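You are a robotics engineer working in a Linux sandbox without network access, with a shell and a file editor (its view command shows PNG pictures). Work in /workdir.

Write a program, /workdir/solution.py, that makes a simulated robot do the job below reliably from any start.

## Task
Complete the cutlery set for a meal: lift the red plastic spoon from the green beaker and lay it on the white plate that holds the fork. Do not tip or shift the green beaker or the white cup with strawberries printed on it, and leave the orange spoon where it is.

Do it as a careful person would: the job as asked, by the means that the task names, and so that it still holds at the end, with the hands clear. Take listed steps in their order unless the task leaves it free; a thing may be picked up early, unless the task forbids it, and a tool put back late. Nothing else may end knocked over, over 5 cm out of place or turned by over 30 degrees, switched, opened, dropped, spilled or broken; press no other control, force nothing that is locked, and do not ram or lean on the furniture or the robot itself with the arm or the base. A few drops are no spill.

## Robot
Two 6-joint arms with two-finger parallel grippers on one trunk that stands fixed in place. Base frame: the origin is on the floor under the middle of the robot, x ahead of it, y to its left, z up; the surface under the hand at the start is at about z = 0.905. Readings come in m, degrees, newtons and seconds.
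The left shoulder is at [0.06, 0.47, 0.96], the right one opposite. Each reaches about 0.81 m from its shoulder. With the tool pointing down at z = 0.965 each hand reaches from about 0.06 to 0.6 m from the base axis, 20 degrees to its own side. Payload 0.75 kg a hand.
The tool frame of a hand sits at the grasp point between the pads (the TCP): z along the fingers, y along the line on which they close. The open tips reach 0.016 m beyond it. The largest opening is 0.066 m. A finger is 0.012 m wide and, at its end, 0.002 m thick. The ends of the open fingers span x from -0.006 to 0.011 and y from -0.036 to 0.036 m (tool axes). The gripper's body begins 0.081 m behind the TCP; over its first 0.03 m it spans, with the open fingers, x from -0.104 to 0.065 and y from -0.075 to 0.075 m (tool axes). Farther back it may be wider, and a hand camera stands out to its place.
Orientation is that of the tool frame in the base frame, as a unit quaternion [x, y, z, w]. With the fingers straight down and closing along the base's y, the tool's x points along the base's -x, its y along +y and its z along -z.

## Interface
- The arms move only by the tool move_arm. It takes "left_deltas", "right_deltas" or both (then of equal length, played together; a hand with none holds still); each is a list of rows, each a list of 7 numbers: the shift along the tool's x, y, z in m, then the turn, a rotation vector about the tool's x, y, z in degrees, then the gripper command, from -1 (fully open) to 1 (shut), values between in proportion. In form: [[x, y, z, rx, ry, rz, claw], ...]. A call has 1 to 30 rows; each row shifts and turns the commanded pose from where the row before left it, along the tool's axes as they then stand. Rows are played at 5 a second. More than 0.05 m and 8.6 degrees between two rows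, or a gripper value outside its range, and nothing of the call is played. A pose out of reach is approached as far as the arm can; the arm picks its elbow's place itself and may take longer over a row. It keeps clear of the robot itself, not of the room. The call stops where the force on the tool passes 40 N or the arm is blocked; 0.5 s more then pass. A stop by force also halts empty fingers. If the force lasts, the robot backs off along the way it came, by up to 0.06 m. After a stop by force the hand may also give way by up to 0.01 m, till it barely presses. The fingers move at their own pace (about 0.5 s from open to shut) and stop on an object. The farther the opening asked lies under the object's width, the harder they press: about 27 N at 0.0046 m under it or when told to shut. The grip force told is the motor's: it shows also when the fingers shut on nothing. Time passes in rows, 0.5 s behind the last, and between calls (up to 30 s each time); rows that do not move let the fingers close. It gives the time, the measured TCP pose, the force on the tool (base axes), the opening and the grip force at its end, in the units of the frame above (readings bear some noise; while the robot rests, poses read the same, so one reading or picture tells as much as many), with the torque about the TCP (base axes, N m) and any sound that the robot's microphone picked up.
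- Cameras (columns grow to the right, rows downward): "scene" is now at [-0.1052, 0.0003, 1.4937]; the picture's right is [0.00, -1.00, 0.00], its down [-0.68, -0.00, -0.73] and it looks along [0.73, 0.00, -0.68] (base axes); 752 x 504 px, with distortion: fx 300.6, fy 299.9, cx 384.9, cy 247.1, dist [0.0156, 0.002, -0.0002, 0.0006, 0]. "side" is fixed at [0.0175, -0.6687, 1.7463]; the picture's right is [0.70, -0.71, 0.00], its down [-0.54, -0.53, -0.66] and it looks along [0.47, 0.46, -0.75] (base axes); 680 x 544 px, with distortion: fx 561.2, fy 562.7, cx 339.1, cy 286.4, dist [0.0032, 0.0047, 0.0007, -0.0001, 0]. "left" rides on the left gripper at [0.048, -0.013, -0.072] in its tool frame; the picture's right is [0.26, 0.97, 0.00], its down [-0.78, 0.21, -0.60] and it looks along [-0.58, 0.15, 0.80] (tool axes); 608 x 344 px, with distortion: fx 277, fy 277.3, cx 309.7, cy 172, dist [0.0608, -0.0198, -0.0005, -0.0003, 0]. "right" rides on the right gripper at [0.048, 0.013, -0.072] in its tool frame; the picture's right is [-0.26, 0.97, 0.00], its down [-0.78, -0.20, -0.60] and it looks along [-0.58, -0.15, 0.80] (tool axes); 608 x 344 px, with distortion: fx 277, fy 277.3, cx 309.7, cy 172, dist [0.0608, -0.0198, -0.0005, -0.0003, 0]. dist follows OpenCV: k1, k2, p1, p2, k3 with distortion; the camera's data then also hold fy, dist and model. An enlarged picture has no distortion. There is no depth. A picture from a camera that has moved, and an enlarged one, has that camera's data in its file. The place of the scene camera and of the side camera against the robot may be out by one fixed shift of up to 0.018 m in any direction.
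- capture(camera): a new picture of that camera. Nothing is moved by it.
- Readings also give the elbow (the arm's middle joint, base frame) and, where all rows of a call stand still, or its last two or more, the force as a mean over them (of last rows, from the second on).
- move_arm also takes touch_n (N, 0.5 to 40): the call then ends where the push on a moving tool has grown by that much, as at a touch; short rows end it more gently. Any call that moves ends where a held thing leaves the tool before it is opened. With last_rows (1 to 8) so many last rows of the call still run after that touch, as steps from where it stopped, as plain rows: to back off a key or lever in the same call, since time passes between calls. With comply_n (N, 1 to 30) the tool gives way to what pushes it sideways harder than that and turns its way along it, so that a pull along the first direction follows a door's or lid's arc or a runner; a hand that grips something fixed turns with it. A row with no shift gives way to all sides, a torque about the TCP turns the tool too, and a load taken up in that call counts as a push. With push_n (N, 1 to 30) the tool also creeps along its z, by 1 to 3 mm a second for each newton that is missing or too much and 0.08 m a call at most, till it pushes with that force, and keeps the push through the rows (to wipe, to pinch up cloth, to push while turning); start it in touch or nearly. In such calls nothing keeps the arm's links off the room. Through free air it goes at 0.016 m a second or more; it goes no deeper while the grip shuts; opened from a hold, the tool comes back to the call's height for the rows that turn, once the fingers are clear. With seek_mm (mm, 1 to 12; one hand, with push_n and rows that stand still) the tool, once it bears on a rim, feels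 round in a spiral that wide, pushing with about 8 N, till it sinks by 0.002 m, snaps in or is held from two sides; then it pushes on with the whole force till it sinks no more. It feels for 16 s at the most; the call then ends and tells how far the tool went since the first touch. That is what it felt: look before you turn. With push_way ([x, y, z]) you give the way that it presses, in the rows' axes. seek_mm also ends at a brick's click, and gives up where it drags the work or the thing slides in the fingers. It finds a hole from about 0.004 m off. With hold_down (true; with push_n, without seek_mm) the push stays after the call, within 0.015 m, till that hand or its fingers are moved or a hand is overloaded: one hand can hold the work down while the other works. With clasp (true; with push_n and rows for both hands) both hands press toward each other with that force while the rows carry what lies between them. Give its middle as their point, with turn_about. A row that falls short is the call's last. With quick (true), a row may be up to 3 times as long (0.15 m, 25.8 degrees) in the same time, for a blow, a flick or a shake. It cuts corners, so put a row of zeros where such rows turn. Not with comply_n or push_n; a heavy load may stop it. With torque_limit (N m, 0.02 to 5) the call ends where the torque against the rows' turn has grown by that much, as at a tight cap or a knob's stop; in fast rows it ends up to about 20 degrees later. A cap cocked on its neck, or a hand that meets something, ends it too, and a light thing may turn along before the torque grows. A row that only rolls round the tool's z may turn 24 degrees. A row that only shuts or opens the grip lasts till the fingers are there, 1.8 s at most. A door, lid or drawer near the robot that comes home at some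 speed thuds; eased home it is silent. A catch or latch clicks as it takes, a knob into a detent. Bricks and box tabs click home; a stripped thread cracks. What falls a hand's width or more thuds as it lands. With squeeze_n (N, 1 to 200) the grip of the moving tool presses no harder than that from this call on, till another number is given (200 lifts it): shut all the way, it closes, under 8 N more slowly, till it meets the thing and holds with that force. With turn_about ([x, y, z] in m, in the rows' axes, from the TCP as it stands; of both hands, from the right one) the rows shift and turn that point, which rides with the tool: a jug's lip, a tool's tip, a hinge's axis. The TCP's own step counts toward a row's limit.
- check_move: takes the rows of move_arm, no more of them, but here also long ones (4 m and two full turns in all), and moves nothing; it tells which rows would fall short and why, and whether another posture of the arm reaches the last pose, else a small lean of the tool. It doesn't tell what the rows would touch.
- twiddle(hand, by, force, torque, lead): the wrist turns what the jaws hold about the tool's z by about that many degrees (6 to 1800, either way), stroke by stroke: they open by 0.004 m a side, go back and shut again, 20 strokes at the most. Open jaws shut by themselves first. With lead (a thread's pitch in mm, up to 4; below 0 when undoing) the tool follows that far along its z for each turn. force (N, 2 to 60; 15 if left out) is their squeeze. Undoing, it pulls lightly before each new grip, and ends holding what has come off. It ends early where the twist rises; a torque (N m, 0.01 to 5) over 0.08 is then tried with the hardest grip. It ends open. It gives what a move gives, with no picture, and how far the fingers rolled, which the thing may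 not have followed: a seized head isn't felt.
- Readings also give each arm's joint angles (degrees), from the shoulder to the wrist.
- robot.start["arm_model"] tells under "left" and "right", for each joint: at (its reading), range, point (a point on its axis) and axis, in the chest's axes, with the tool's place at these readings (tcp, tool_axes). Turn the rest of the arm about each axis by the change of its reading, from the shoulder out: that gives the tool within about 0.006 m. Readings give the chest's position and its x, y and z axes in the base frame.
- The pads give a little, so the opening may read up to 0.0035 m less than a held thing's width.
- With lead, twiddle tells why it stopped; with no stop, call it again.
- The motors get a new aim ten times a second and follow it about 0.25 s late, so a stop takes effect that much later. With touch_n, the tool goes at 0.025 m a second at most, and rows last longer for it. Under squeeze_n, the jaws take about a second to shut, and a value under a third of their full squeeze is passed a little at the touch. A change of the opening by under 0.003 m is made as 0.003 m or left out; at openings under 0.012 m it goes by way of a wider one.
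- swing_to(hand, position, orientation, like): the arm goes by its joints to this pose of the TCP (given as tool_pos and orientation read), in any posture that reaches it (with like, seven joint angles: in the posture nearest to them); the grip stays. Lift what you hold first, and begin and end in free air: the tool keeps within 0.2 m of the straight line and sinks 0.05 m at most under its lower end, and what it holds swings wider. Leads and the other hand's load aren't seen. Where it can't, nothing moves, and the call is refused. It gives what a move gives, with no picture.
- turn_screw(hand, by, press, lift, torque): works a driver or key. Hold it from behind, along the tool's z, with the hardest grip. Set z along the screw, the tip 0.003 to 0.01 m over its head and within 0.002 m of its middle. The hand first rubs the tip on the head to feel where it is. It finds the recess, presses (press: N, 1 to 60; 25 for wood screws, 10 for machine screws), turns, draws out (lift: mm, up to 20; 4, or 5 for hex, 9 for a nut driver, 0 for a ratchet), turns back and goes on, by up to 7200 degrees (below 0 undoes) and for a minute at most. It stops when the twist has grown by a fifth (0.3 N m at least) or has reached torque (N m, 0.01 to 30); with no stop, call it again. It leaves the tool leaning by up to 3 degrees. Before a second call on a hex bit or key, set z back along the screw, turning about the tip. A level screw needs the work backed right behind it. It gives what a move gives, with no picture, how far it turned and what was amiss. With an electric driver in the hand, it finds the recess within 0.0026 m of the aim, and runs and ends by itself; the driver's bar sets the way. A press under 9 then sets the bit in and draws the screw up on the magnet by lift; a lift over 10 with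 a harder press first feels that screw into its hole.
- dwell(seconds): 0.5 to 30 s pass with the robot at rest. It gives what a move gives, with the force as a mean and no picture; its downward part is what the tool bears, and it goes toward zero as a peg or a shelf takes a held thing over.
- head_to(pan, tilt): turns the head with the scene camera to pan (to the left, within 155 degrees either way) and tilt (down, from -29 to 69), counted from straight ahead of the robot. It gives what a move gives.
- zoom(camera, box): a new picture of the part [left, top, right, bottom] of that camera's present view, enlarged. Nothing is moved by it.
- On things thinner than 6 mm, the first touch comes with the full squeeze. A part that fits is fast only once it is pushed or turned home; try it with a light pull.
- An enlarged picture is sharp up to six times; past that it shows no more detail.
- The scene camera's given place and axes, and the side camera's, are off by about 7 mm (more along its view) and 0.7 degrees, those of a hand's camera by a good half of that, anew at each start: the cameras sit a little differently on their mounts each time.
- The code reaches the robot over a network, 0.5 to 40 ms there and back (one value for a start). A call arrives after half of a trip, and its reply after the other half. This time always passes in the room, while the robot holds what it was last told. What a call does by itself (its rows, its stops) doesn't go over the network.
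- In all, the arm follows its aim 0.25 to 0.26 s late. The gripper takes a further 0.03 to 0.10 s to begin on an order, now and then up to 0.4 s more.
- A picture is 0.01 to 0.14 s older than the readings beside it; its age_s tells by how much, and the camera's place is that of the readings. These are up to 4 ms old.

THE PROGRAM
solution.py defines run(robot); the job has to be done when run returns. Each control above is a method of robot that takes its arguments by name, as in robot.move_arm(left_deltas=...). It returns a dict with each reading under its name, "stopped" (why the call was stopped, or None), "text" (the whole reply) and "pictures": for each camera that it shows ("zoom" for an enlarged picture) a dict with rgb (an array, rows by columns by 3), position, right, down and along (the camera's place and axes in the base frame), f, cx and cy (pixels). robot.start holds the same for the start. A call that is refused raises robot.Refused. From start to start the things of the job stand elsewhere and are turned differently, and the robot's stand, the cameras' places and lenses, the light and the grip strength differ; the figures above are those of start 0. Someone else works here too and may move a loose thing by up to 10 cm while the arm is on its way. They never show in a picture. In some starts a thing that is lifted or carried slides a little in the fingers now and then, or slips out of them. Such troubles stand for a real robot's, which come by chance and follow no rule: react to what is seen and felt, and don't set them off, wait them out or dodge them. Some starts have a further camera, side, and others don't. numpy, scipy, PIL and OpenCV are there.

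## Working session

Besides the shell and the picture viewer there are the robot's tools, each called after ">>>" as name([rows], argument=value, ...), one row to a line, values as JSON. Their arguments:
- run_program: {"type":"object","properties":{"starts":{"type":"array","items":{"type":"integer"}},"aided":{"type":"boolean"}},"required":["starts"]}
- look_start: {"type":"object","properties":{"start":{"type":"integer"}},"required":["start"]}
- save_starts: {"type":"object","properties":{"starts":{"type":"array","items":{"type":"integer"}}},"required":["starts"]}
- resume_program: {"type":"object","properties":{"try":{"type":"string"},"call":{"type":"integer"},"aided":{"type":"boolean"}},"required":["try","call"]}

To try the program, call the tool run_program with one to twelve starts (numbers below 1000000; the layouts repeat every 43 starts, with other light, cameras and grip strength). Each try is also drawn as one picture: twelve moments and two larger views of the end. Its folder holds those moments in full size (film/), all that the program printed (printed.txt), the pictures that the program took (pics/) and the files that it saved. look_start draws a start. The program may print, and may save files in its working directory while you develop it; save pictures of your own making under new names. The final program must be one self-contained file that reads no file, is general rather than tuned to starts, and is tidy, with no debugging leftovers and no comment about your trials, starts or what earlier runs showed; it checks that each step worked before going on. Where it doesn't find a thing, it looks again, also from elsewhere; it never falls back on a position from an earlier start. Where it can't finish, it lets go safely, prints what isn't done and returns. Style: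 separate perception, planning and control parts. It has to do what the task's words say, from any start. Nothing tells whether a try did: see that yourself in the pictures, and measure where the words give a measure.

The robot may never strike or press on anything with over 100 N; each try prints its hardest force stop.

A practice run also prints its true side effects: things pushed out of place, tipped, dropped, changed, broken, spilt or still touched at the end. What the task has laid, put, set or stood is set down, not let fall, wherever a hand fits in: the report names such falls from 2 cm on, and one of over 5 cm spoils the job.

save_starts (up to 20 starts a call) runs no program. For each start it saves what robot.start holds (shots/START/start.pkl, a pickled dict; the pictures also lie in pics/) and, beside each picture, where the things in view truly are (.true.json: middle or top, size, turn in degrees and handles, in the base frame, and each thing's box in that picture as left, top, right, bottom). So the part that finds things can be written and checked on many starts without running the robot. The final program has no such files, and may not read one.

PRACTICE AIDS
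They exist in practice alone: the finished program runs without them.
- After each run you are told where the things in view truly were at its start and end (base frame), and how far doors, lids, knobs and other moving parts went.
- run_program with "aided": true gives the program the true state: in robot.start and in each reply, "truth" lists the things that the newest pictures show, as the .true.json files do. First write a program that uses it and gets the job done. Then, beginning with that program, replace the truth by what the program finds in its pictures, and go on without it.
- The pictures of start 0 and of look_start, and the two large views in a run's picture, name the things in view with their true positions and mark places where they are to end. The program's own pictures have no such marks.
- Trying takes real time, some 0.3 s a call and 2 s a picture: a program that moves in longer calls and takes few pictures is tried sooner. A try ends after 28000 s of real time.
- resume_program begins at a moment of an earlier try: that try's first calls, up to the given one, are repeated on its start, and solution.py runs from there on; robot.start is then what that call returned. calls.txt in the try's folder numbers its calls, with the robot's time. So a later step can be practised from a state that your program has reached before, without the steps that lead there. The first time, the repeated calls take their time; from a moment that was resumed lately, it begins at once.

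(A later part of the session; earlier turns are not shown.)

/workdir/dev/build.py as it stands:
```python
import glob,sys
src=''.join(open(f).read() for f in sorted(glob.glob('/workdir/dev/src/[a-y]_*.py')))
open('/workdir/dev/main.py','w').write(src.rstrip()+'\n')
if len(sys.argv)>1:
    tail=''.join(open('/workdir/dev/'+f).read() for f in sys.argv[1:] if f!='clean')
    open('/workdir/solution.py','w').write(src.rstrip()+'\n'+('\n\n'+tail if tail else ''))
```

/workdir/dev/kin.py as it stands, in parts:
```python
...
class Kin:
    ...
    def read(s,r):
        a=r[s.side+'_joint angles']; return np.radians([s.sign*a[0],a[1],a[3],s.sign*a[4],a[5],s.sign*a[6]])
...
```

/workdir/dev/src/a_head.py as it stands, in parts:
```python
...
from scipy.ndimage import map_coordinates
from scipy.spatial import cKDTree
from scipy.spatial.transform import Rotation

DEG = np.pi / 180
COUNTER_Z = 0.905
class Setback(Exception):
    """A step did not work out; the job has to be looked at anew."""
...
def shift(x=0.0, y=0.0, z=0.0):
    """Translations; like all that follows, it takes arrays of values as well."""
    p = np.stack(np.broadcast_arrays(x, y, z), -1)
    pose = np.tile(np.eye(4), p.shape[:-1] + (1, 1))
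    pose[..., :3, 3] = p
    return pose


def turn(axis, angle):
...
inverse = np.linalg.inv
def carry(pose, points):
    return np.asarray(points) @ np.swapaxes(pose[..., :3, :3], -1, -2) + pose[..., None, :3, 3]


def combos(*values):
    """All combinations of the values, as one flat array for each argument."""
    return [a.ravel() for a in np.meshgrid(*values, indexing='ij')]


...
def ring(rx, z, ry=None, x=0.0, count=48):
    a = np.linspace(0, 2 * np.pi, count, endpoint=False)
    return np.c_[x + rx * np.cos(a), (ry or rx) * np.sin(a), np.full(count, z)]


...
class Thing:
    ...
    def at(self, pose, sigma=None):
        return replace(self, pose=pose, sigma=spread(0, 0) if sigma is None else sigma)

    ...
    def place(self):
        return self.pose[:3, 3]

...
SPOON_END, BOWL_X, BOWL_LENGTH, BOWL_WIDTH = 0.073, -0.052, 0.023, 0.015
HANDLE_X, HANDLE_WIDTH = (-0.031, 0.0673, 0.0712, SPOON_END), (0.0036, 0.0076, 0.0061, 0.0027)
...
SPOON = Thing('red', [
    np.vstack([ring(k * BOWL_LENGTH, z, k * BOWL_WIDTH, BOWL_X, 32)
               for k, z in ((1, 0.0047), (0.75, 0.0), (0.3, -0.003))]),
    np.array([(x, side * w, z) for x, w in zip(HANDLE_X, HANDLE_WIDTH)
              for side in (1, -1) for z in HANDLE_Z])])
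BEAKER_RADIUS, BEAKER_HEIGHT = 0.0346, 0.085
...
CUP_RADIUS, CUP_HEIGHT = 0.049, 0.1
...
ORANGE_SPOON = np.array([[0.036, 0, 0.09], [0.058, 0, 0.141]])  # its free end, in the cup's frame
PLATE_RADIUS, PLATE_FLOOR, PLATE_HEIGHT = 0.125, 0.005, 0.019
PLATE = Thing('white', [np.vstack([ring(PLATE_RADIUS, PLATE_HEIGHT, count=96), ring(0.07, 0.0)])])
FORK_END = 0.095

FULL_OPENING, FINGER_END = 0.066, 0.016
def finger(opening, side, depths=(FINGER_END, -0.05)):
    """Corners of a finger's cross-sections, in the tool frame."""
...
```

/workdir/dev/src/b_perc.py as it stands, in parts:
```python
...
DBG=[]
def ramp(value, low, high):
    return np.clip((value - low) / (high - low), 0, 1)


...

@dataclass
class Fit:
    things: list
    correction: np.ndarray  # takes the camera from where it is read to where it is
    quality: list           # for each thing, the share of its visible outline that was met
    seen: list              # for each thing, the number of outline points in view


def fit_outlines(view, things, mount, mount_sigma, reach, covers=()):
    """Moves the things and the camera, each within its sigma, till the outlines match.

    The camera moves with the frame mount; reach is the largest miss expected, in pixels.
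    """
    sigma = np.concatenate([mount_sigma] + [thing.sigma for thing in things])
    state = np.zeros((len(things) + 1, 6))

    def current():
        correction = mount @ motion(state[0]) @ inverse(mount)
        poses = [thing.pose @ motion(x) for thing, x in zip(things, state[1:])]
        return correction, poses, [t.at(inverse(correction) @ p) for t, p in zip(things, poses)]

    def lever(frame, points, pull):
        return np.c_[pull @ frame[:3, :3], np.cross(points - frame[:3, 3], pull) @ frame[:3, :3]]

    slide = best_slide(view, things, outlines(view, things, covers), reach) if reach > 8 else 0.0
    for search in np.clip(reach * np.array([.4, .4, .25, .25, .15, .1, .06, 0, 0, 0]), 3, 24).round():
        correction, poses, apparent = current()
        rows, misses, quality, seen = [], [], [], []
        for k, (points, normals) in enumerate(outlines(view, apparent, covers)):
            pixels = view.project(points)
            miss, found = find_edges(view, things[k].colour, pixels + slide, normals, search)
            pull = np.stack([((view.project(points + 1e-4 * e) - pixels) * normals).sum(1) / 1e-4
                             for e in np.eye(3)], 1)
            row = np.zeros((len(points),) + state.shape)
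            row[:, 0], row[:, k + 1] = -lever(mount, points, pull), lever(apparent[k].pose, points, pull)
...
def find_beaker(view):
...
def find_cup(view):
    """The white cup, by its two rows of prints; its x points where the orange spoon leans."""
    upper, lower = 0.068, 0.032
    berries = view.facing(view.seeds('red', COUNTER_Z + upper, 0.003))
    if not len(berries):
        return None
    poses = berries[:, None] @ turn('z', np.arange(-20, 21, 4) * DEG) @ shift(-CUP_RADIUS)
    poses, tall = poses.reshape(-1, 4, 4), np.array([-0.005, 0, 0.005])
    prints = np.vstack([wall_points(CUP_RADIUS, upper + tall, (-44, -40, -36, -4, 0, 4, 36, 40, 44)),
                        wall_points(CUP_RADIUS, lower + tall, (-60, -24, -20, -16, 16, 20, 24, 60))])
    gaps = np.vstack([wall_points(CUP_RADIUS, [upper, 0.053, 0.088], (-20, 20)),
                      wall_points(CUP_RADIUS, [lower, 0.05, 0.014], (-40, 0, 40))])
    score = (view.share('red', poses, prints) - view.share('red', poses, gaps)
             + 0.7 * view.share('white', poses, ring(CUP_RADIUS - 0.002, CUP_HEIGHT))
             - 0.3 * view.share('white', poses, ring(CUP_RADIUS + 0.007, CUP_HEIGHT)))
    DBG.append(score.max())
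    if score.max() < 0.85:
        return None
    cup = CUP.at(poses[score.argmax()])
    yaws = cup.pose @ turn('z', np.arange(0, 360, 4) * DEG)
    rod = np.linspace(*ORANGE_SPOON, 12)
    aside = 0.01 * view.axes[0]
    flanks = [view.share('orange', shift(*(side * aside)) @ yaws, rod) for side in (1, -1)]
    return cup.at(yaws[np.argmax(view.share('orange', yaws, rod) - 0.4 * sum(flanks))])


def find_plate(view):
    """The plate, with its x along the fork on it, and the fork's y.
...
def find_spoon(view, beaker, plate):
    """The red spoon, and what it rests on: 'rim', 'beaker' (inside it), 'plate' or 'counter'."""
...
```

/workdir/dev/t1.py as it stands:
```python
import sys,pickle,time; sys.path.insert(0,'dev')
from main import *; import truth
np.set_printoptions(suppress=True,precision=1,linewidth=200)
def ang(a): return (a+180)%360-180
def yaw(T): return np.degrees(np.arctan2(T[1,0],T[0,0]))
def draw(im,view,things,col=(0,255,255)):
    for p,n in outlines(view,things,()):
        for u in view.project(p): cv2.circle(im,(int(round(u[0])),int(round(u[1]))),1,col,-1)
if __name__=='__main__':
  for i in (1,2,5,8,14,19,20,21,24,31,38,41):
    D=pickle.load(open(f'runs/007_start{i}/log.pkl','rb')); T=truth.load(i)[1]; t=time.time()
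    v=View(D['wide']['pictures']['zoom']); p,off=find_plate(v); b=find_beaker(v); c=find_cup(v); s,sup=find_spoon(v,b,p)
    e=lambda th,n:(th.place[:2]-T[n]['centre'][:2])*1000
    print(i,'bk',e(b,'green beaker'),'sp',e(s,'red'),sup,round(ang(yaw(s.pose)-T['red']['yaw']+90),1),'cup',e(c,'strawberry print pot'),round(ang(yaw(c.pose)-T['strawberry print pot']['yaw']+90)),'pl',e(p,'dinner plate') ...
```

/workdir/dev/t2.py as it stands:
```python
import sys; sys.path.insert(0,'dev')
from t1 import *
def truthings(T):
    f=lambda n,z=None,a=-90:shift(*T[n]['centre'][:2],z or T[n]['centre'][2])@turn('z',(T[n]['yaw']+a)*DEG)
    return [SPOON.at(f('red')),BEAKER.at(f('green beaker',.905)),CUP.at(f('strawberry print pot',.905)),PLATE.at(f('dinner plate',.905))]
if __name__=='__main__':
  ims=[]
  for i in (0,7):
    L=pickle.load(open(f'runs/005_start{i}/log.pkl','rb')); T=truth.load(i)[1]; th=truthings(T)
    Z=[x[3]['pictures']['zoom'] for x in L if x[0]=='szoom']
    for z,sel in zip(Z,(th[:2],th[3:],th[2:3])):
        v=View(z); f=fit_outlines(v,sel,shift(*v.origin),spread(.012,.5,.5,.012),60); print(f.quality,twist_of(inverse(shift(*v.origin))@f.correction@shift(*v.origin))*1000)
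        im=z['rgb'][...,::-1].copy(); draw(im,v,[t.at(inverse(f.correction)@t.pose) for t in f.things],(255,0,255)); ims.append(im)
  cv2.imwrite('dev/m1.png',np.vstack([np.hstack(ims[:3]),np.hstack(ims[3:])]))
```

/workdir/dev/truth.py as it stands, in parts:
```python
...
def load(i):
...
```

```bash
cd /workdir/dev/src; python3 - <<'EOF'
p='b_perc.py'; s=open(p).read()
s=s.replace("    DBG.append(score.max())\n","").replace("DBG=[]\n","")
s+='''@dataclass
class Scene:
    plate: Thing = None
    fork_y: float = 0.0
    beaker: Thing = None
    cup: Thing = None
    spoon: Thing = None
    support: str = None

    def missing(self):
        return [name for name in ('plate', 'beaker', 'cup', 'spoon') if getattr(self, name) is None]

    def complete_from(self, view):
        """Looks in this view for whatever has not been found yet."""
        found = find_plate(view)
        if found and self.plate is None:
            self.plate, self.fork_y = found
        self.beaker = self.beaker or find_beaker(view)
        self.cup = self.cup or find_cup(view)
        if self.plate and self.beaker and not self.spoon:
            self.spoon, self.support = find_spoon(view, self.beaker, self.plate) or (None, None)

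    def floor(self, points):
        """Height of the counter, or of the plate on it, under the points."""
        r = np.hypot(*np.moveaxis(points[..., :2] - self.plate.place[:2], -1, 0))
        return COUNTER_Z + np.interp(r, (0.075, PLATE_RADIUS - 0.01, PLATE_RADIUS, PLATE_RADIUS + 0.002),
                                     (PLATE_FLOOR, PLATE_HEIGHT, PLATE_HEIGHT, 0))

    @property
    def fork(self):
        return carry(self.plate.pose, [[x, self.fork_y, 0.012] for x in (-PLATE_RADIUS, PLATE_RADIUS)])


'''
open(p,'w').write(s)
p='a_head.py'; s=open(p).read()
s=s.replace("FORK_END = 0.095\n","").replace("from scipy.spatial import cKDTree\n","")
s+='''def hand_boxes(side, opening):
    """Boxes (low corner, high corner) that enclose a gripper: its body, then its fingers."""
    camera_y = sorted((0, 0.028 if side == 'right' else -0.028))
    boxes = [((-0.03, -0.075, -0.111), (0.03, 0.075, -0.081)),
             ((0.036, camera_y[0], -0.095), (0.065, camera_y[1], -0.064)),
             ((-0.11, -0.022, -0.135), (-0.06, 0.022, -0.09)),
             ((-0.06, -0.035, -0.16), (0.06, 0.035, -0.1)),
             ((-0.03, -0.03, -0.24), (0.03, 0.03, -0.16))]
    cuts = (-0.081, -0.05, -0.032, -0.018, -0.008, 0, 0.006, 0.012, FINGER_END)
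    for (back, front), sign in product(zip(cuts, cuts[1:]), (1, -1)):
        section = finger(opening, sign, [(back + front) / 2])
        boxes.append(((*section.min(0)[:2], back), (*section.max(0)[:2], front)))
    return np.array(boxes)


BODY_BOXES = 5


def points_of(boxes, step=0.026):
    return np.vstack([np.stack(combos(*(np.linspace(a, b, int((b - a) / step) + 2)
                                        for a, b in zip(*box))), -1) for box in boxes])


'''
open(p,'w').write(s)
EOF
cat > c_plan.py <<'EOF'
# ======================================================================================
# Planning
# ======================================================================================

class Kinematics:
    """One arm: heading, shoulder, elbow, forearm roll, wrist pitch and tool roll."""
    UPPER_ARM, FOREARM, HAND = (0.0595, 0.3), 0.3, 0.1998
    SHOULDER_STEP = np.array([0, 1, 0, 0, 0, 0])

    def __init__(self, side):
        self.side, self.sign = side, 1 if side == 'right' else -1
        self.shoulder = np.array([0.06, -0.47 * self.sign, 0.9602])
        self.mirror = np.array([self.sign, 1, 1, self.sign, 1, self.sign])

    def wrist(self, q):
        q = np.moveaxis(q, -1, 0)
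        return (shift(*self.shoulder) @ turn('z', q[0]) @ turn('y', q[1])
                @ shift(self.UPPER_ARM[0], 0, self.UPPER_ARM[1]) @ turn('y', q[2]) @ shift(z=self.FOREARM))

    def tool(self, q):
        return (self.wrist(q) @ turn('z', q[..., 3]) @ turn('y', q[..., 4]) @ turn('z', q[..., 5])
                @ shift(z=self.HAND))

    def forearm(self, q):
        """Points round the forearm."""
        return carry(self.wrist(q), np.vstack([ring(0.035, z, count=6) for z in np.arange(-0.3, 0, 0.05)]))

    def solve(self, tool):
        """Joint angles for tool poses; NaN where they are out of reach."""
        upper, offset = np.hypot(*self.UPPER_ARM), np.arctan2(*self.UPPER_ARM)
        x, y, z = np.moveaxis(tool[..., :3, 3] - self.HAND * tool[..., :3, 2] - self.shoulder, -1, 0)
        span, heading, lean = np.sqrt(x * x + y * y + z * z), np.arctan2(y, x), np.arctan2(np.hypot(x, y), z)
        with np.errstate(invalid='ignore'):
            shoulder = lean - offset - np.arccos((upper ** 2 + span ** 2 - self.FOREARM ** 2) / (2 * upper * span))
            forearm = lean + np.arccos((self.FOREARM ** 2 + span ** 2 - upper ** 2) / (2 * self.FOREARM * span))
        m = turn('y', -forearm) @ turn('z', -heading) @ tool
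        return np.stack([heading, shoulder, forearm - shoulder, np.arctan2(m[..., 1, 2], m[..., 0, 2]),
                         np.arccos(np.clip(m[..., 2, 2], -1, 1)), np.arctan2(m[..., 2, 1], -m[..., 2, 0])], -1)

    def raised(self, q, height):
        """The posture with the tool that much higher, by the shoulder alone."""
        radius = np.hypot(*(self.tool(q)[:2, 3] - self.shoulder[:2]))
        return q - self.SHOULDER_STEP * height / radius

    @staticmethod
    def strain(q):
        """A cost that grows near full stretch and the wrist's limits; infinite beyond them."""
        _, shoulder, elbow, twist, pitch, roll = np.moveaxis(q / DEG, -1, 0)
        pitch_limit = np.interp(np.abs(roll), (105, 125), (116, 96))
        allowed = ((shoulder < 67) & (elbow > 22) & (elbow < 150) & (np.abs(twist) < 155)
                   & (pitch > 8) & (pitch < pitch_limit) & (np.abs(roll) < 173))
        cost = ((excess(55 - elbow) / 16) ** 2 + (excess(25 - pitch) / 12) ** 2
                + (excess(pitch + 12 - pitch_limit) / 10) ** 2 + (excess(np.abs(roll) - 155) / 12) ** 2
                + (excess(np.abs(twist) - 125) / 20) ** 2 + (roll / 300) ** 2)
        return np.where(allowed, cost, np.inf)


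def excess(value):
    return np.maximum(value, 0)


# ---- Clearance ----------------------------------------------------------------------

def corner_distance(a, b):
    return np.hypot(excess(a), excess(b)) + np.minimum(np.maximum(a, b), 0)


def rod_distance(points, ends):
    axis = ends[1] - ends[0]
    along = np.clip((points - ends[0]) @ axis / (axis @ axis), 0, 1)
    return np.linalg.norm(points - ends[0] - along[..., None] * axis, axis=-1)


def box_distance(points, boxes):
    """For each set of points, the least distance to any of the boxes."""
    return np.min([np.linalg.norm(excess(np.maximum(low - points, points - high)), axis=-1).min(-1)
                   for low, high in boxes], 0)


def vessel_gap(scene, points):
    """Room between each set of points and the beaker, the cup and the orange spoon."""
    def radius(thing):
        return np.hypot(points[..., 0] - thing.place[0], points[..., 1] - thing.place[1])

    height, r = points[..., 2] - COUNTER_Z, radius(scene.beaker)
    mouth = np.minimum(np.hypot(excess(BEAKER_RADIUS - 0.003 - r), excess(height - BEAKER_HEIGHT)),
                       height - BEAKER_HEIGHT + 0.02)
    beaker = np.where(r < BEAKER_RADIUS, mouth, corner_distance(r - BEAKER_RADIUS, height - BEAKER_HEIGHT))
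    cup = corner_distance(radius(scene.cup) - CUP_RADIUS, height - CUP_HEIGHT) - 0.01
    orange = rod_distance(points, carry(scene.cup.pose, ORANGE_SPOON)) - 0.018
    return np.minimum(beaker, np.minimum(cup, orange)).min(-1)


def hand_gap(scene, side, tools, opening):
    """Room round a gripper. Only its fingertips may come down to the counter or the plate."""
    local = points_of(hand_boxes(side, opening))
    points = carry(tools, local)
    above = points[..., 2] - scene.floor(points) - np.interp(local[:, 2], (-0.06, 0), (0.018, -0.025))
    fork = rod_distance(points, scene.fork) - 0.012
    return np.minimum(vessel_gap(scene, points), np.minimum(above, fork).min(-1))


def crowding(gap, least, ample):
    """A cost for little room; infinite under the least."""
    return np.where(gap < least, np.inf, 1.5 * (excess(ample - gap) / (ample - least)) ** 2)


def free_gap(scene, kin, q, load=None, other=None):
    """Room round an arm in free air, with its load (points in the tool frame) and beside
    the other hand, given as (side, tool pose, further points)."""
    local = points_of(hand_boxes(kin.side, FULL_OPENING))
    local = local if load is None else np.vstack([local, load])
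    points = np.concatenate([carry(kin.tool(q), local), kin.forearm(q)], -2)
    gap = points[..., 2].min(-1) - COUNTER_Z - PLATE_HEIGHT
    if scene is not None:
        gap = np.minimum(gap, vessel_gap(scene, points))
    if other is not None:
        side, tool, further = other
        gap = np.minimum(gap, box_distance(carry(inverse(tool), points), hand_boxes(side, 0.012)))
        gap = np.minimum(gap, box_distance(carry(inverse(kin.tool(q)), further), hand_boxes(kin.side, FULL_OPENING)))
    return gap


def plan_route(kin, start, goal, gap_of):
    """Waypoints to the goal: up by the shoulder as far as needed, across, and down.

    A stretched arm is folded with the shoulder at rest, since the friction of both joints
    together would read as a collision.
    """
    def route(lift):
        first, last = kin.raised(start, lift), kin.raised(goal, lift)
        fold = min(goal[2], 60 * DEG) - start[2]
        if start[2] > 48 * DEG or fold < 8 * DEG:
            return [first, last, goal]
        folded = first + fold * np.array([0, -0.6, 1, 0, 0, 0])
        return [first + kin.SHOULDER_STEP * (folded[1] - first[1] - 3 * DEG), folded, last, goal]

    wanted, best, best_gap = min(0.04, gap_of(start) - 0.003, gap_of(goal) - 0.003), None, -np.inf
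    for lift in np.arange(0, 0.25, 0.03):
        waypoints = route(lift)
        gap = gap_of(np.vstack([np.linspace(a, b, 14) for a, b in zip([start] + waypoints, waypoints)])).min()
        if gap >= wanted:
            return waypoints
        if gap > best_gap:
            best, best_gap = waypoints, gap
    return best


# ---- Grasps -------------------------------------------------------------------------

GRASP_OPENING = 0.04
PINCH = np.array([0.002, 0, 0.007])  # where the spoon is to sit, in the tool frame


@dataclass
class Grasps:
    """Ways to pinch the spoon, given in its frame; one way or an array of them."""
    x: np.ndarray      # place along the spoon
    roll: np.ndarray   # about the handle; 0 pinches its edges, 90 degrees its faces
    lean: np.ndarray   # of the hand toward the handle's end
    flip: np.ndarray   # half a turn about the fingers

    def __getitem__(self, k):
        return Grasps(self.x[k], self.roll[k], self.lean[k], self.flip[k])

    def tool(self, back=0.0):
        """The tool in the spoon's frame, so far back along its way in."""
        height = np.where(self.x < HANDLE_X[0], 0.003, 0.0)
        return (shift(self.x, 0, height) @ turn('x', -self.roll) @ turn('y', self.lean / 2) @ shift(z=back)
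                @ turn('y', self.lean / 2) @ turn('x', np.pi) @ turn('z', self.flip) @ shift(*-PINCH))

    def clears_spoon(self, side):
        return box_distance(carry(inverse(self.tool()), SPOON_AXIS),
                            hand_boxes(side, GRASP_OPENING)[:BODY_BOXES]) > 0.018


SPOON_AXIS = np.linspace((-SPOON_END, 0, 0), (SPOON_END, 0, 0), 15)


def all_grasps(places, rolls, step):
    grasps = Grasps(*combos(places, np.array(rolls) * DEG, np.arange(-54, 67, step) * DEG, (0, np.pi)))
    return grasps[(grasps.x > HANDLE_X[0]) | (np.abs(grasps.roll) < 13 * DEG)]


def plan_pick(scene, kins):
    """The arm and the grasp with which to take the spoon from where it is."""
    if scene.support in ('rim', 'beaker'):
        table = all_grasps((BOWL_X, -0.015, 0.012, 0.02, 0.03, 0.04, 0.05, 0.058), range(-90, 91, 6), 6)
    else:
        table = all_grasps((BOWL_X, -0.01, 0.01, 0.03, 0.05), (-4, 0, 4), 6)
    options = []
    for kin in kins:
        q = kin.solve(scene.spoon.pose @ table.tool())
        roll = np.abs(table.roll) / DEG
        hand_overs = (kin.side == 'right') + 2 * ((kin.side == 'left') & (roll > 40))
        cost = (kin.strain(q) + np.interp(roll, (0, 20, 45, 70, 90), (0, 0.3, 2, 1.6, 1.5)) + 1.2 * hand_overs
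                + (table.lean / DEG / 70) ** 2 + 2.0 * (table.x < HANDLE_X[0]) + 0.3 * (table.x > 0.052))
        chosen = np.argsort(cost)[:1500]
        chosen = chosen[np.isfinite(cost[chosen]) & table[chosen].clears_spoon(kin.side)]
        if not len(chosen):
            continue
        gap = np.min([hand_gap(scene, kin.side, scene.spoon.pose @ table[chosen].tool(back), GRASP_OPENING)
                      for back in (0, 0.03)], 0)
        cost = cost[chosen] + crowding(gap, 0.004, 0.018)
        options.append((cost.min(), kin, table[chosen[cost.argmin()]]))
    options = [option for option in options if np.isfinite(option[0])]
    if not options:
        raise Setback('no hand can reach the red spoon safely')
    return min(options, key=lambda option: option[0])[1:]


def in_sight(side, tools, points):
    """The share of the points that the hand camera sees from each tool pose."""
    p = carry(inverse(tools), points) - (0.048, 0.013 if side == 'right' else -0.013, -0.072)
    right, down, along = np.moveaxis(p * (1, 1 if side == 'right' else -1, 1) @ np.array(
        [[-0.26, 0.97, 0], [-0.78, -0.2, -0.6], [-0.58, -0.15, 0.8]]).T, -1, 0)
    along = np.maximum(along, 1e-3)
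    return (ramp(1.05 - np.abs(right) / along, 0, 0.4) * ramp(0.6 - np.abs(down) / along, 0, 0.25)).mean(-1)


def plan_look(kin, tool, back_tool, points, gap_of):
    """A posture near that of the grasp, well clear of all, from which the points are seen."""
    near = kin.solve(tool)
    backed = kin.solve(back_tool)
    backed = backed if np.isfinite(backed).all() else kin.raised(near, 0.08)
    scatter = np.array([3, 7, 12, 10, 14, 14]) * DEG
    q = backed + np.random.default_rng(0).normal(size=(1200, 6)) * scatter
    tools = kin.tool(q)
    cost = (kin.strain(q) / 3 - 6 * in_sight(kin.side, tools, points) + 0.12 * (((q - backed) / scatter) ** 2).sum(1)
            + 12 * np.linalg.norm(tools[:, :3, 3] - tool[:3, 3], axis=1))
    q = q[np.argsort(cost)[:400]]
    cost = np.sort(cost)[:400] + crowding(gap_of(q), 0.025, 0.045)
    return q[cost.argmin()] if np.isfinite(cost.min()) else kin.raised(backed, 0.05)


# ---- Laying down and handing over ---------------------------------------------------

def plate_spots(scene, step=10):
    """Poses of the spoon on the plate and clear of the fork, with a cost for each."""
    x, y, yaw = combos(np.arange(-0.03, 0.031, 0.015), np.arange(-0.06, 0.061, 0.015), np.arange(0, 360, step) * DEG)
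    poses = scene.plate.pose @ shift(x, y) @ turn('z', yaw)
    axis = carry(poses, SPOON_AXIS)
    edge = PLATE_RADIUS - np.linalg.norm(axis - scene.plate.place, axis=-1).max(-1)
    fork = np.abs(carry(inverse(scene.plate.pose), axis)[..., 1] - scene.fork_y).min(-1)
    cost = crowding(edge, 0.025, 0.05) + crowding(fork, 0.035, 0.06) + 0.8 * np.abs(np.sin(yaw))
    return poses[np.isfinite(cost)], cost[np.isfinite(cost)]


def counter_spots(scene):
    """Poses of the spoon on the bare counter to either side of the plate."""
    x, y, yaw = combos((-0.05, 0), (-0.3, -0.2, 0.18), np.arange(0, 360, 15) * DEG)
    poses = shift(x, y) @ shift(*scene.plate.place) @ turn('z', yaw)
    axis = carry(poses, SPOON_AXIS)
    bare = (scene.floor(axis).max(-1) <= COUNTER_Z) & (vessel_gap(scene, axis) > 0.03)
    return poses[bare], np.zeros(bare.sum())


def plan_lay(scene, kin, grip, spots, tilts=((-12, -4, 4), (-40, -20, 0, 20, 40))):
    """The cost and the tool pose at which the held spoon touches down on one of the spots."""
    poses, cost = spots
    k, pitch, roll = combos(np.arange(len(poses)), *(np.array(t) * DEG for t in tilts))
    tilt = turn('y', pitch) @ turn('x', roll)
    lowest = np.vstack([SPOON.at(np.eye(4)).points[::4]]
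                       + [carry(inverse(grip), finger(0.012, s, [FINGER_END])) for s in (1, -1)])
    height = -carry(tilt, lowest)[..., 2].min(-1)
    tools = shift(z=scene.floor(poses[k, :3, 3]) - COUNTER_Z + height) @ poses[k] @ tilt @ inverse(grip)
    cost = (cost[k] + kin.strain(kin.solve(tools)) + crowding(0.021 - height, 0, 0.01)
            + (roll / DEG / 25) ** 2 + ((pitch / DEG + 4) / 14) ** 2)
    chosen = np.argsort(cost)[:300 if len(tilts[1]) > 1 else 30]
    cost = cost[chosen] + crowding(hand_gap(scene, kin.side, tools[chosen], 0.03), 0.006, 0.025)
    return (cost.min(), tools[chosen[cost.argmin()]]) if len(cost) else (np.inf, None)


def plan_hand_over(scene, giver, grip, taker):
    """The giver's posture, and the grasp with which the taker gets the spoon there."""
    table = all_grasps(np.arange(-0.02, 0.061, 0.01), (-20, -10, 0, 10, 20), 9)
    table = table[table.clears_spoon(taker.side)]
    held_by, taken_by = hand_boxes(giver.side, 0.012), hand_boxes(taker.side, GRASP_OPENING)
    gap = np.min([box_distance(carry(grip @ table.tool(back), points_of(taken_by)), held_by)
                  for back in (0, 0.035)], 0)
    cost = crowding(gap, 0.007, 0.028) + (table.roll / DEG / 22) ** 2 + (table.lean / DEG / 70) ** 2
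    chosen = [k for k in np.argsort(cost)[:80] if np.isfinite(cost[k])]
    spots = plate_spots(scene, 20)
    x, y, z, yaw, pitch, roll = np.random.default_rng(0).uniform(
        (-0.08, -0.2, 0.1, -np.pi, -0.7, -1.2), (0.0, 0.02, 0.22, np.pi, 0.7, 1.2), (6000, 6)).T
    poses = shift(x, y, z) @ shift(*scene.plate.place) @ turn('z', yaw) @ turn('y', pitch) @ turn('x', roll)
    giving = giver.solve(poses @ inverse(grip))
    base = giver.strain(giving) + 2 * z + 0.5 * (pitch ** 2 + roll ** 2 / 2)
    usable = np.argsort(base)[:700]
    room = free_gap(scene, giver, giving[usable], carry(grip, SPOON_AXIS))
    poses, giving, base = poses[usable], giving[usable], base[usable] + crowding(room, 0.035, 0.06)
    options = []
    for k in chosen:
        grasp = table[k]
        taking = taker.solve(poses @ grasp.tool())
        total = base + taker.strain(taking) + cost[k] - in_sight(taker.side, grasp.tool(0.03), SPOON_AXIS)
        if taker.side == 'left':
            edgewise = inverse(replace(grasp, roll=0.0).tool())
            total += plan_lay(scene, taker, edgewise, spots, ((-4,), (0,)))[0]
        options += [(total[j], giving[j], taking[j], grasp) for j in np.argsort(total)[:12] if np.isfinite(total[j])]
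    for _, give, take, grasp in sorted(options, key=lambda option: option[0]):
        forearms = np.linalg.norm(giver.forearm(give)[:, None] - taker.forearm(take), axis=-1).min()
        if forearms > 0.1 and free_gap(scene, taker, take) > 0.035:
            return give, grasp
    raise Setback('no way to pass the spoon to the other hand')


EOF
cd /workdir; python3 dev/build.py; cat > dev/t4.py <<'EOF'
import sys; sys.path.insert(0,'dev')
from t2 import *
np.set_printoptions(precision=0)
def tscene(i):
    T=truth.load(i)[1]; s,b,c,p=truthings(T); p=p.at(shift(*p.place)@turn('z',(T['fork']['yaw']-90)*DEG))
    return Scene(p,carry(inverse(p.pose),[T['fork']['centre']])[0,1],b,c,s,'rim')
K={s:Kinematics(s) for s in('left','right')}
def gs(g): return f"x{g.x*1000:4.0f} r{g.roll/DEG:4.0f} a{g.lean/DEG:4.0f} f{g.flip>1:d}"
if __name__=='__main__':
  for i in map(int,sys.argv[1:]) if sys.argv[1:] else range(43):
    sc=tscene(i); t=time.time(); out=f'{i:2d} '
    try:
        k,g=plan_pick(sc,K.values()); T=sc.spoon.pose@g.tool(); q=k.solve(T); out+=f"{k.side[0]} {gs(g)} el{q[2]/DEG:3.0f} gap{hand_gap(sc,k.side,T,.04)*1000:3.0f}"
        for n in range(3):
            grip=inverse(replace(g,roll=0. if abs(g.roll)<45*DEG else np.sign(g.roll)*np.pi/2).tool())
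            c,T=plan_lay(sc,k,grip,plate_spots(sc)); out+=f" lay{c:4.1f}"
            if c<4: out+=f" el{k.solve(T)[2]/DEG:.0f} yaw{yaw(T@grip):.0f}"; break
            o=K['left' if k.side=='right' else 'right']; give,g=plan_hand_over(sc,k,grip,o); gap=box_distance(carry(grip@g.tool(),points_of(hand_boxes(o.side,.04))),hand_boxes(k.side,.012)); out+=f" >{o.side[0]} {gs(g)} gap{gap*1000:.0f}"; k=o
    except Setback as e: out+=' '+str(e)
    print(out,f'{time.time()-t:.0f}s',flush=True)
EOF
python3 dev/t4.py
```

```text
 0 r x  30 r  -6 a -36 f1 el 50 gap 16 lay inf >l x  60 r -10 a  36 f1 gap14 lay 0.5 el83 yaw179 1s
 1 r x  40 r -72 a   0 f0 el 81 gap 26 lay inf >l x -20 r   0 a -27 f0 gap26 lay 0.3 el54 yaw-1 2s
 2 l x  50 r   0 a  18 f0 el 55 gap 45 lay 0.0 el74 yaw179 1s
 3 l x  30 r  24 a -24 f1 el 50 gap 19 lay 0.0 el66 yaw-1 0s
 4 r x  50 r   0 a  24 f0 el 53 gap 44 lay inf >l x -20 r  20 a -27 f0 gap9 lay 0.3 el82 yaw-1 2s
 5 r x  40 r -60 a -30 f1 el 52 gap 17 lay inf >l x -20 r  20 a  -9 f1 gap8 lay 0.1 el50 yaw-1 1s
 6 r x  50 r -18 a  42 f0 el 50 gap 37 lay inf >l x -10 r   0 a -27 f0 gap41 lay 0.2 el79 yaw-1 2s
 7 l x  50 r -12 a  12 f0 el 53 gap 44 lay 0.0 el67 yaw179 1s
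 8 l x  20 r -78 a  -6 f1 el 73 gap  9 lay inf >r x  60 r   0 a  45 f0 gap10 lay inf >l x   0 r   0 a -18 f0 gap35 lay 0.3 el62 yaw-1 3s
 9 r x  50 r   0 a   6 f0 el 57 gap 43 lay inf no way to pass the spoon to the other hand 1s
10 l x  50 r  -6 a  54 f0 el 52 gap 23 lay 0.7 el98 yaw179 1s
11 r x  30 r  78 a -18 f1 el 50 gap 12 lay inf >l x  60 r -10 a  27 f0 gap7 lay 0.0 el61 yaw179 1s
12 r x  50 r -12 a  36 f0 el 58 gap 19 lay inf >l x -20 r   0 a -27 f0 gap36 lay 0.3 el68 yaw-1 2s
13 r x  50 r   0 a  30 f0 el 59 gap 44 lay inf >l x -20 r   0 a -27 f0 gap24 lay 0.3 el54 yaw-1 2s
14 r x  50 r -30 a  -6 f1 el 41 gap 12 lay inf no way to pass the spoon to the other hand 1s
15 r x  50 r   0 a   6 f0 el 55 gap 43 lay inf no way to pass the spoon to the other hand 2s
16 l x  50 r   0 a  48 f0 el 50 gap 44 lay 0.6 el83 yaw179 1s
17 r x  40 r   0 a   6 f0 el 59 gap 33 lay10.0 no way to pass the spoon to the other hand 1s
18 l x  30 r  66 a   6 f1 el 51 gap 18 lay inf >r x -20 r   0 a -27 f1 gap27 lay inf >l x  60 r   0 a  36 f1 gap38 lay 0.5 el94 yaw179 2s
19  no hand can reach the red spoon safely 0s
20  no hand can reach the red spoon safely 0s
21 r x  40 r -72 a  -6 f0 el 60 gap 21 lay inf >l x -20 r   0 a -27 f0 gap21 lay 0.3 el54 yaw-1 2s
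22 r x  50 r -24 a  18 f0 el 47 gap 18 lay inf no way to pass the spoon to the other hand 1s
23 r x  30 r -78 a  -6 f0 el 55 gap 14 lay inf >l x -20 r   0 a -27 f0 gap12 lay 0.3 el82 yaw-1 2s
24  no hand can reach the red spoon safely 0s
25 r x  50 r   0 a  12 f0 el 54 gap 43 lay inf no way to pass the spoon to the other hand 1s
26 r x  50 r   0 a  30 f0 el 58 gap 44 lay inf >l x -20 r  10 a -27 f0 gap23 lay 0.3 el53 yaw-1 2s
27 l x  50 r  18 a  36 f0 el 54 gap 44 lay 0.1 el68 yaw179 1s
28 l x  50 r   0 a  24 f0 el 51 gap 45 lay 0.0 el80 yaw179 1s
29 r x  30 r   0 a -36 f1 el 52 gap 18 lay inf >l x  60 r   0 a  36 f1 gap14 lay 0.5 el94 yaw179 2s
30 l x  50 r  24 a  24 f1 el 51 gap 45 lay 0.2 el81 yaw179 1s
31 r x  30 r -72 a -36 f1 el 24 gap  4 lay inf >l x  60 r  10 a  27 f0 gap13 lay 0.0 el75 yaw179 1s
32 r x  30 r   0 a   0 f0 el 56 gap 24 lay inf no way to pass the spoon to the other hand 1s
33 r x  40 r -18 a  12 f0 el 53 gap 23 lay inf no way to pass the spoon to the other hand 1s
34 r x  30 r -60 a -12 f1 el 48 gap 21 lay inf >l x -20 r   0 a -18 f0 gap17 lay 0.2 el64 yaw-1 1s
35 l x  40 r   0 a  30 f0 el 57 gap 35 lay 0.1 el73 yaw179 1s
36 r x  40 r   0 a  30 f0 el 55 gap 35 lay inf >l x -20 r  20 a -27 f0 gap16 lay 0.3 el54 yaw-1 2s
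37 l x  50 r   6 a  36 f0 el 54 gap 44 lay 0.1 el91 yaw179 1s
38 r x  40 r -60 a -24 f1 el 49 gap 22 lay inf >l x -20 r  10 a -27 f0 gap8 lay 0.3 el54 yaw-1 1s
39 l x  40 r   0 a  24 f0 el 56 gap 35 lay 0.0 el78 yaw179 1s
40 l x  50 r  24 a  48 f1 el 47 gap 39 lay 0.7 el94 yaw179 1s
41 r x  30 r -30 a -12 f0 el 52 gap 15 lay inf no way to pass the spoon to the other hand 1s
42 r x  30 r -18 a -30 f1 el 53 gap 17 lay inf >l x  60 r -20 a  36 f1 gap9 lay 0.5 el84 yaw179 1s
```

```bash
cd /workdir; cat > dev/t5.py <<'EOF'
import sys; sys.path.insert(0,'dev')
from t4 import *
for i in (19,20,24,31,14,5):
    sc=tscene(i); print(i,sc.beaker.place*1000,round(yaw(sc.spoon.pose)))
    for k in K.values():
      for xs in ((-.06,-.052),(-.046,-.04),(-.02,-.01),(.012,.02,.03,.04,.05)):
        tb=Grasps(*combos(xs,np.arange(-90,91,6)*DEG,np.arange(-72,67,4)*DEG,(0,np.pi))); q=k.solve(sc.spoon.pose@tb.tool()); ok=np.isfinite(k.strain(q))&tb.clears_spoon(k.side)&((tb.x>-.03)|(abs(tb.roll)<31*DEG))
        if not ok.any(): continue
        tb=tb[ok]; q=q[ok]; gap=hand_gap(sc,k.side,sc.spoon.pose@tb.tool(),.038)
        c=k.strain(q)+excess(.008-gap)*1000+np.where(tb.x<-.03,(tb.roll/DEG/15)**2,0); j=c.argmin(); print('   ',k.side[0],gs(tb[j]),q[j]/DEG,round(gap[j]*1000,1))
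EOF
python3 dev/t5.py
```

```text
19 [619. -88. 905.] -15
    l x -60 r  24 a -72 f1 [-53.  63.  25.  58.  36. -87.] 0.0
    r x -52 r  -6 a -72 f1 [ 51.  48.  53. -75.  62.  99.] 0.3
    r x -40 r   0 a -72 f1 [ 50.  51.  47. -74.  64.  90.] 0.4
    r x -10 r -42 a -48 f1 [ 38.  38.  64. -46.  27. 104.] 0.4
    r x  12 r -30 a -56 f0 [ 40.  46.  50. -52.  41. -81.] 0.0
20 [ 693. -148.  905.] 26
    r x -52 r   0 a -48 f1 [27. 41. 50. -2. 40.  2.] 0.2
    r x -40 r   0 a -48 f1 [27. 45. 43. -1. 43.  2.] 3.1
    r x -20 r   0 a -56 f1 [27. 46. 47. -2. 31.  3.] 0.8
    r x  12 r -72 a -56 f0 [ 17.  63.  29.  78.  42. 172.] -17.7
24 [635. -95. 905.] 57
    l x -10 r  84 a   4 f0 [-45.  65.  28.  70.   8.  19.] -9.9
    l x  12 r  78 a   0 f1 [ -44.   66.   23.   38.   17. -129.] -0.9
    r x -52 r   0 a -44 f1 [ 26.  42.  47.  26.  54. -39.] 0.6
    r x -40 r   0 a -44 f1 [ 27.  46.  40.  25.  57. -37.] 3.9
    r x -20 r   0 a -52 f1 [ 27.  46.  45.  33.  46. -44.] 2.0
    r x  30 r  78 a -32 f1 [ 47.  64.  27. -77.  48.  -1.] 3.3
31 [610. -62. 905.] 17
    l x -20 r  66 a -20 f1 [-40.  58.  32. -25.  25. -54.] -2.3
    l x  20 r  72 a -28 f1 [-39.  64.  23. -14.  19. -67.] 2.5
    r x -52 r   0 a -40 f1 [ 42.  43.  43. -19.  58.  30.] 1.1
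    r x -40 r   0 a -44 f1 [ 42.  44.  44. -21.  53.  32.] 3.7
    r x -20 r   0 a -52 f1 [ 42.  44.  49. -29.  42.  39.] 2.0
    r x  30 r -78 a -36 f1 [23. 64. 28. 79. 47. -1.] 3.2
14 [519. -46. 905.] -35
    l x -52 r   0 a -40 f1 [-52.  43.  43.  13.  55. -21.] 1.1
    l x -40 r   0 a -44 f1 [-52.  44.  44.  15.  50. -22.] 3.9
    l x -20 r   0 a -52 f1 [-52.  44.  49.  21.  39. -28.] 2.2
    l x  12 r  18 a -56 f0 [-48.  48.  45.   2.  29. 157.] 0.0
    r x -60 r -24 a -28 f0 [ 54.  40.  49. -30.  70. -80.] 0.0
    r x -40 r -24 a -32 f1 [ 53.  40.  48. -33.  70. 101.] 1.2
    r x -10 r -42 a -52 f1 [ 55.  38.  65. -66.  60. 139.] 0.5
    r x  50 r -30 a  -8 f1 [34. 42. 43.  3. 64. 71.] 8.6
5 [578. -43. 905.] -4
    l x -60 r   6 a -72 f1 [-59.  53.  42.  72.  53. -90.] 0.0
    l x -46 r  12 a -72 f1 [-57.  54.  40.  71.  50. -94.] 0.0
    l x -20 r  42 a -56 f1 [-49.  49.  48.  45.  27. -98.] 0.0
    l x  30 r  66 a -36 f1 [-37.  63.  23. -38.  29. -34.] 5.5
    r x -52 r  -6 a -64 f1 [ 54.  41.  60. -66.  53.  92.] 0.4
    r x -40 r   0 a -52 f1 [ 51.  48.  40. -46.  65.  65.] 2.2
    r x -10 r -42 a -48 f1 [ 42.  36.  67. -37.  21.  93.] 0.4
    r x  40 r -66 a -28 f1 [28. 47. 54. 65. 28.  5.] 11.0
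```

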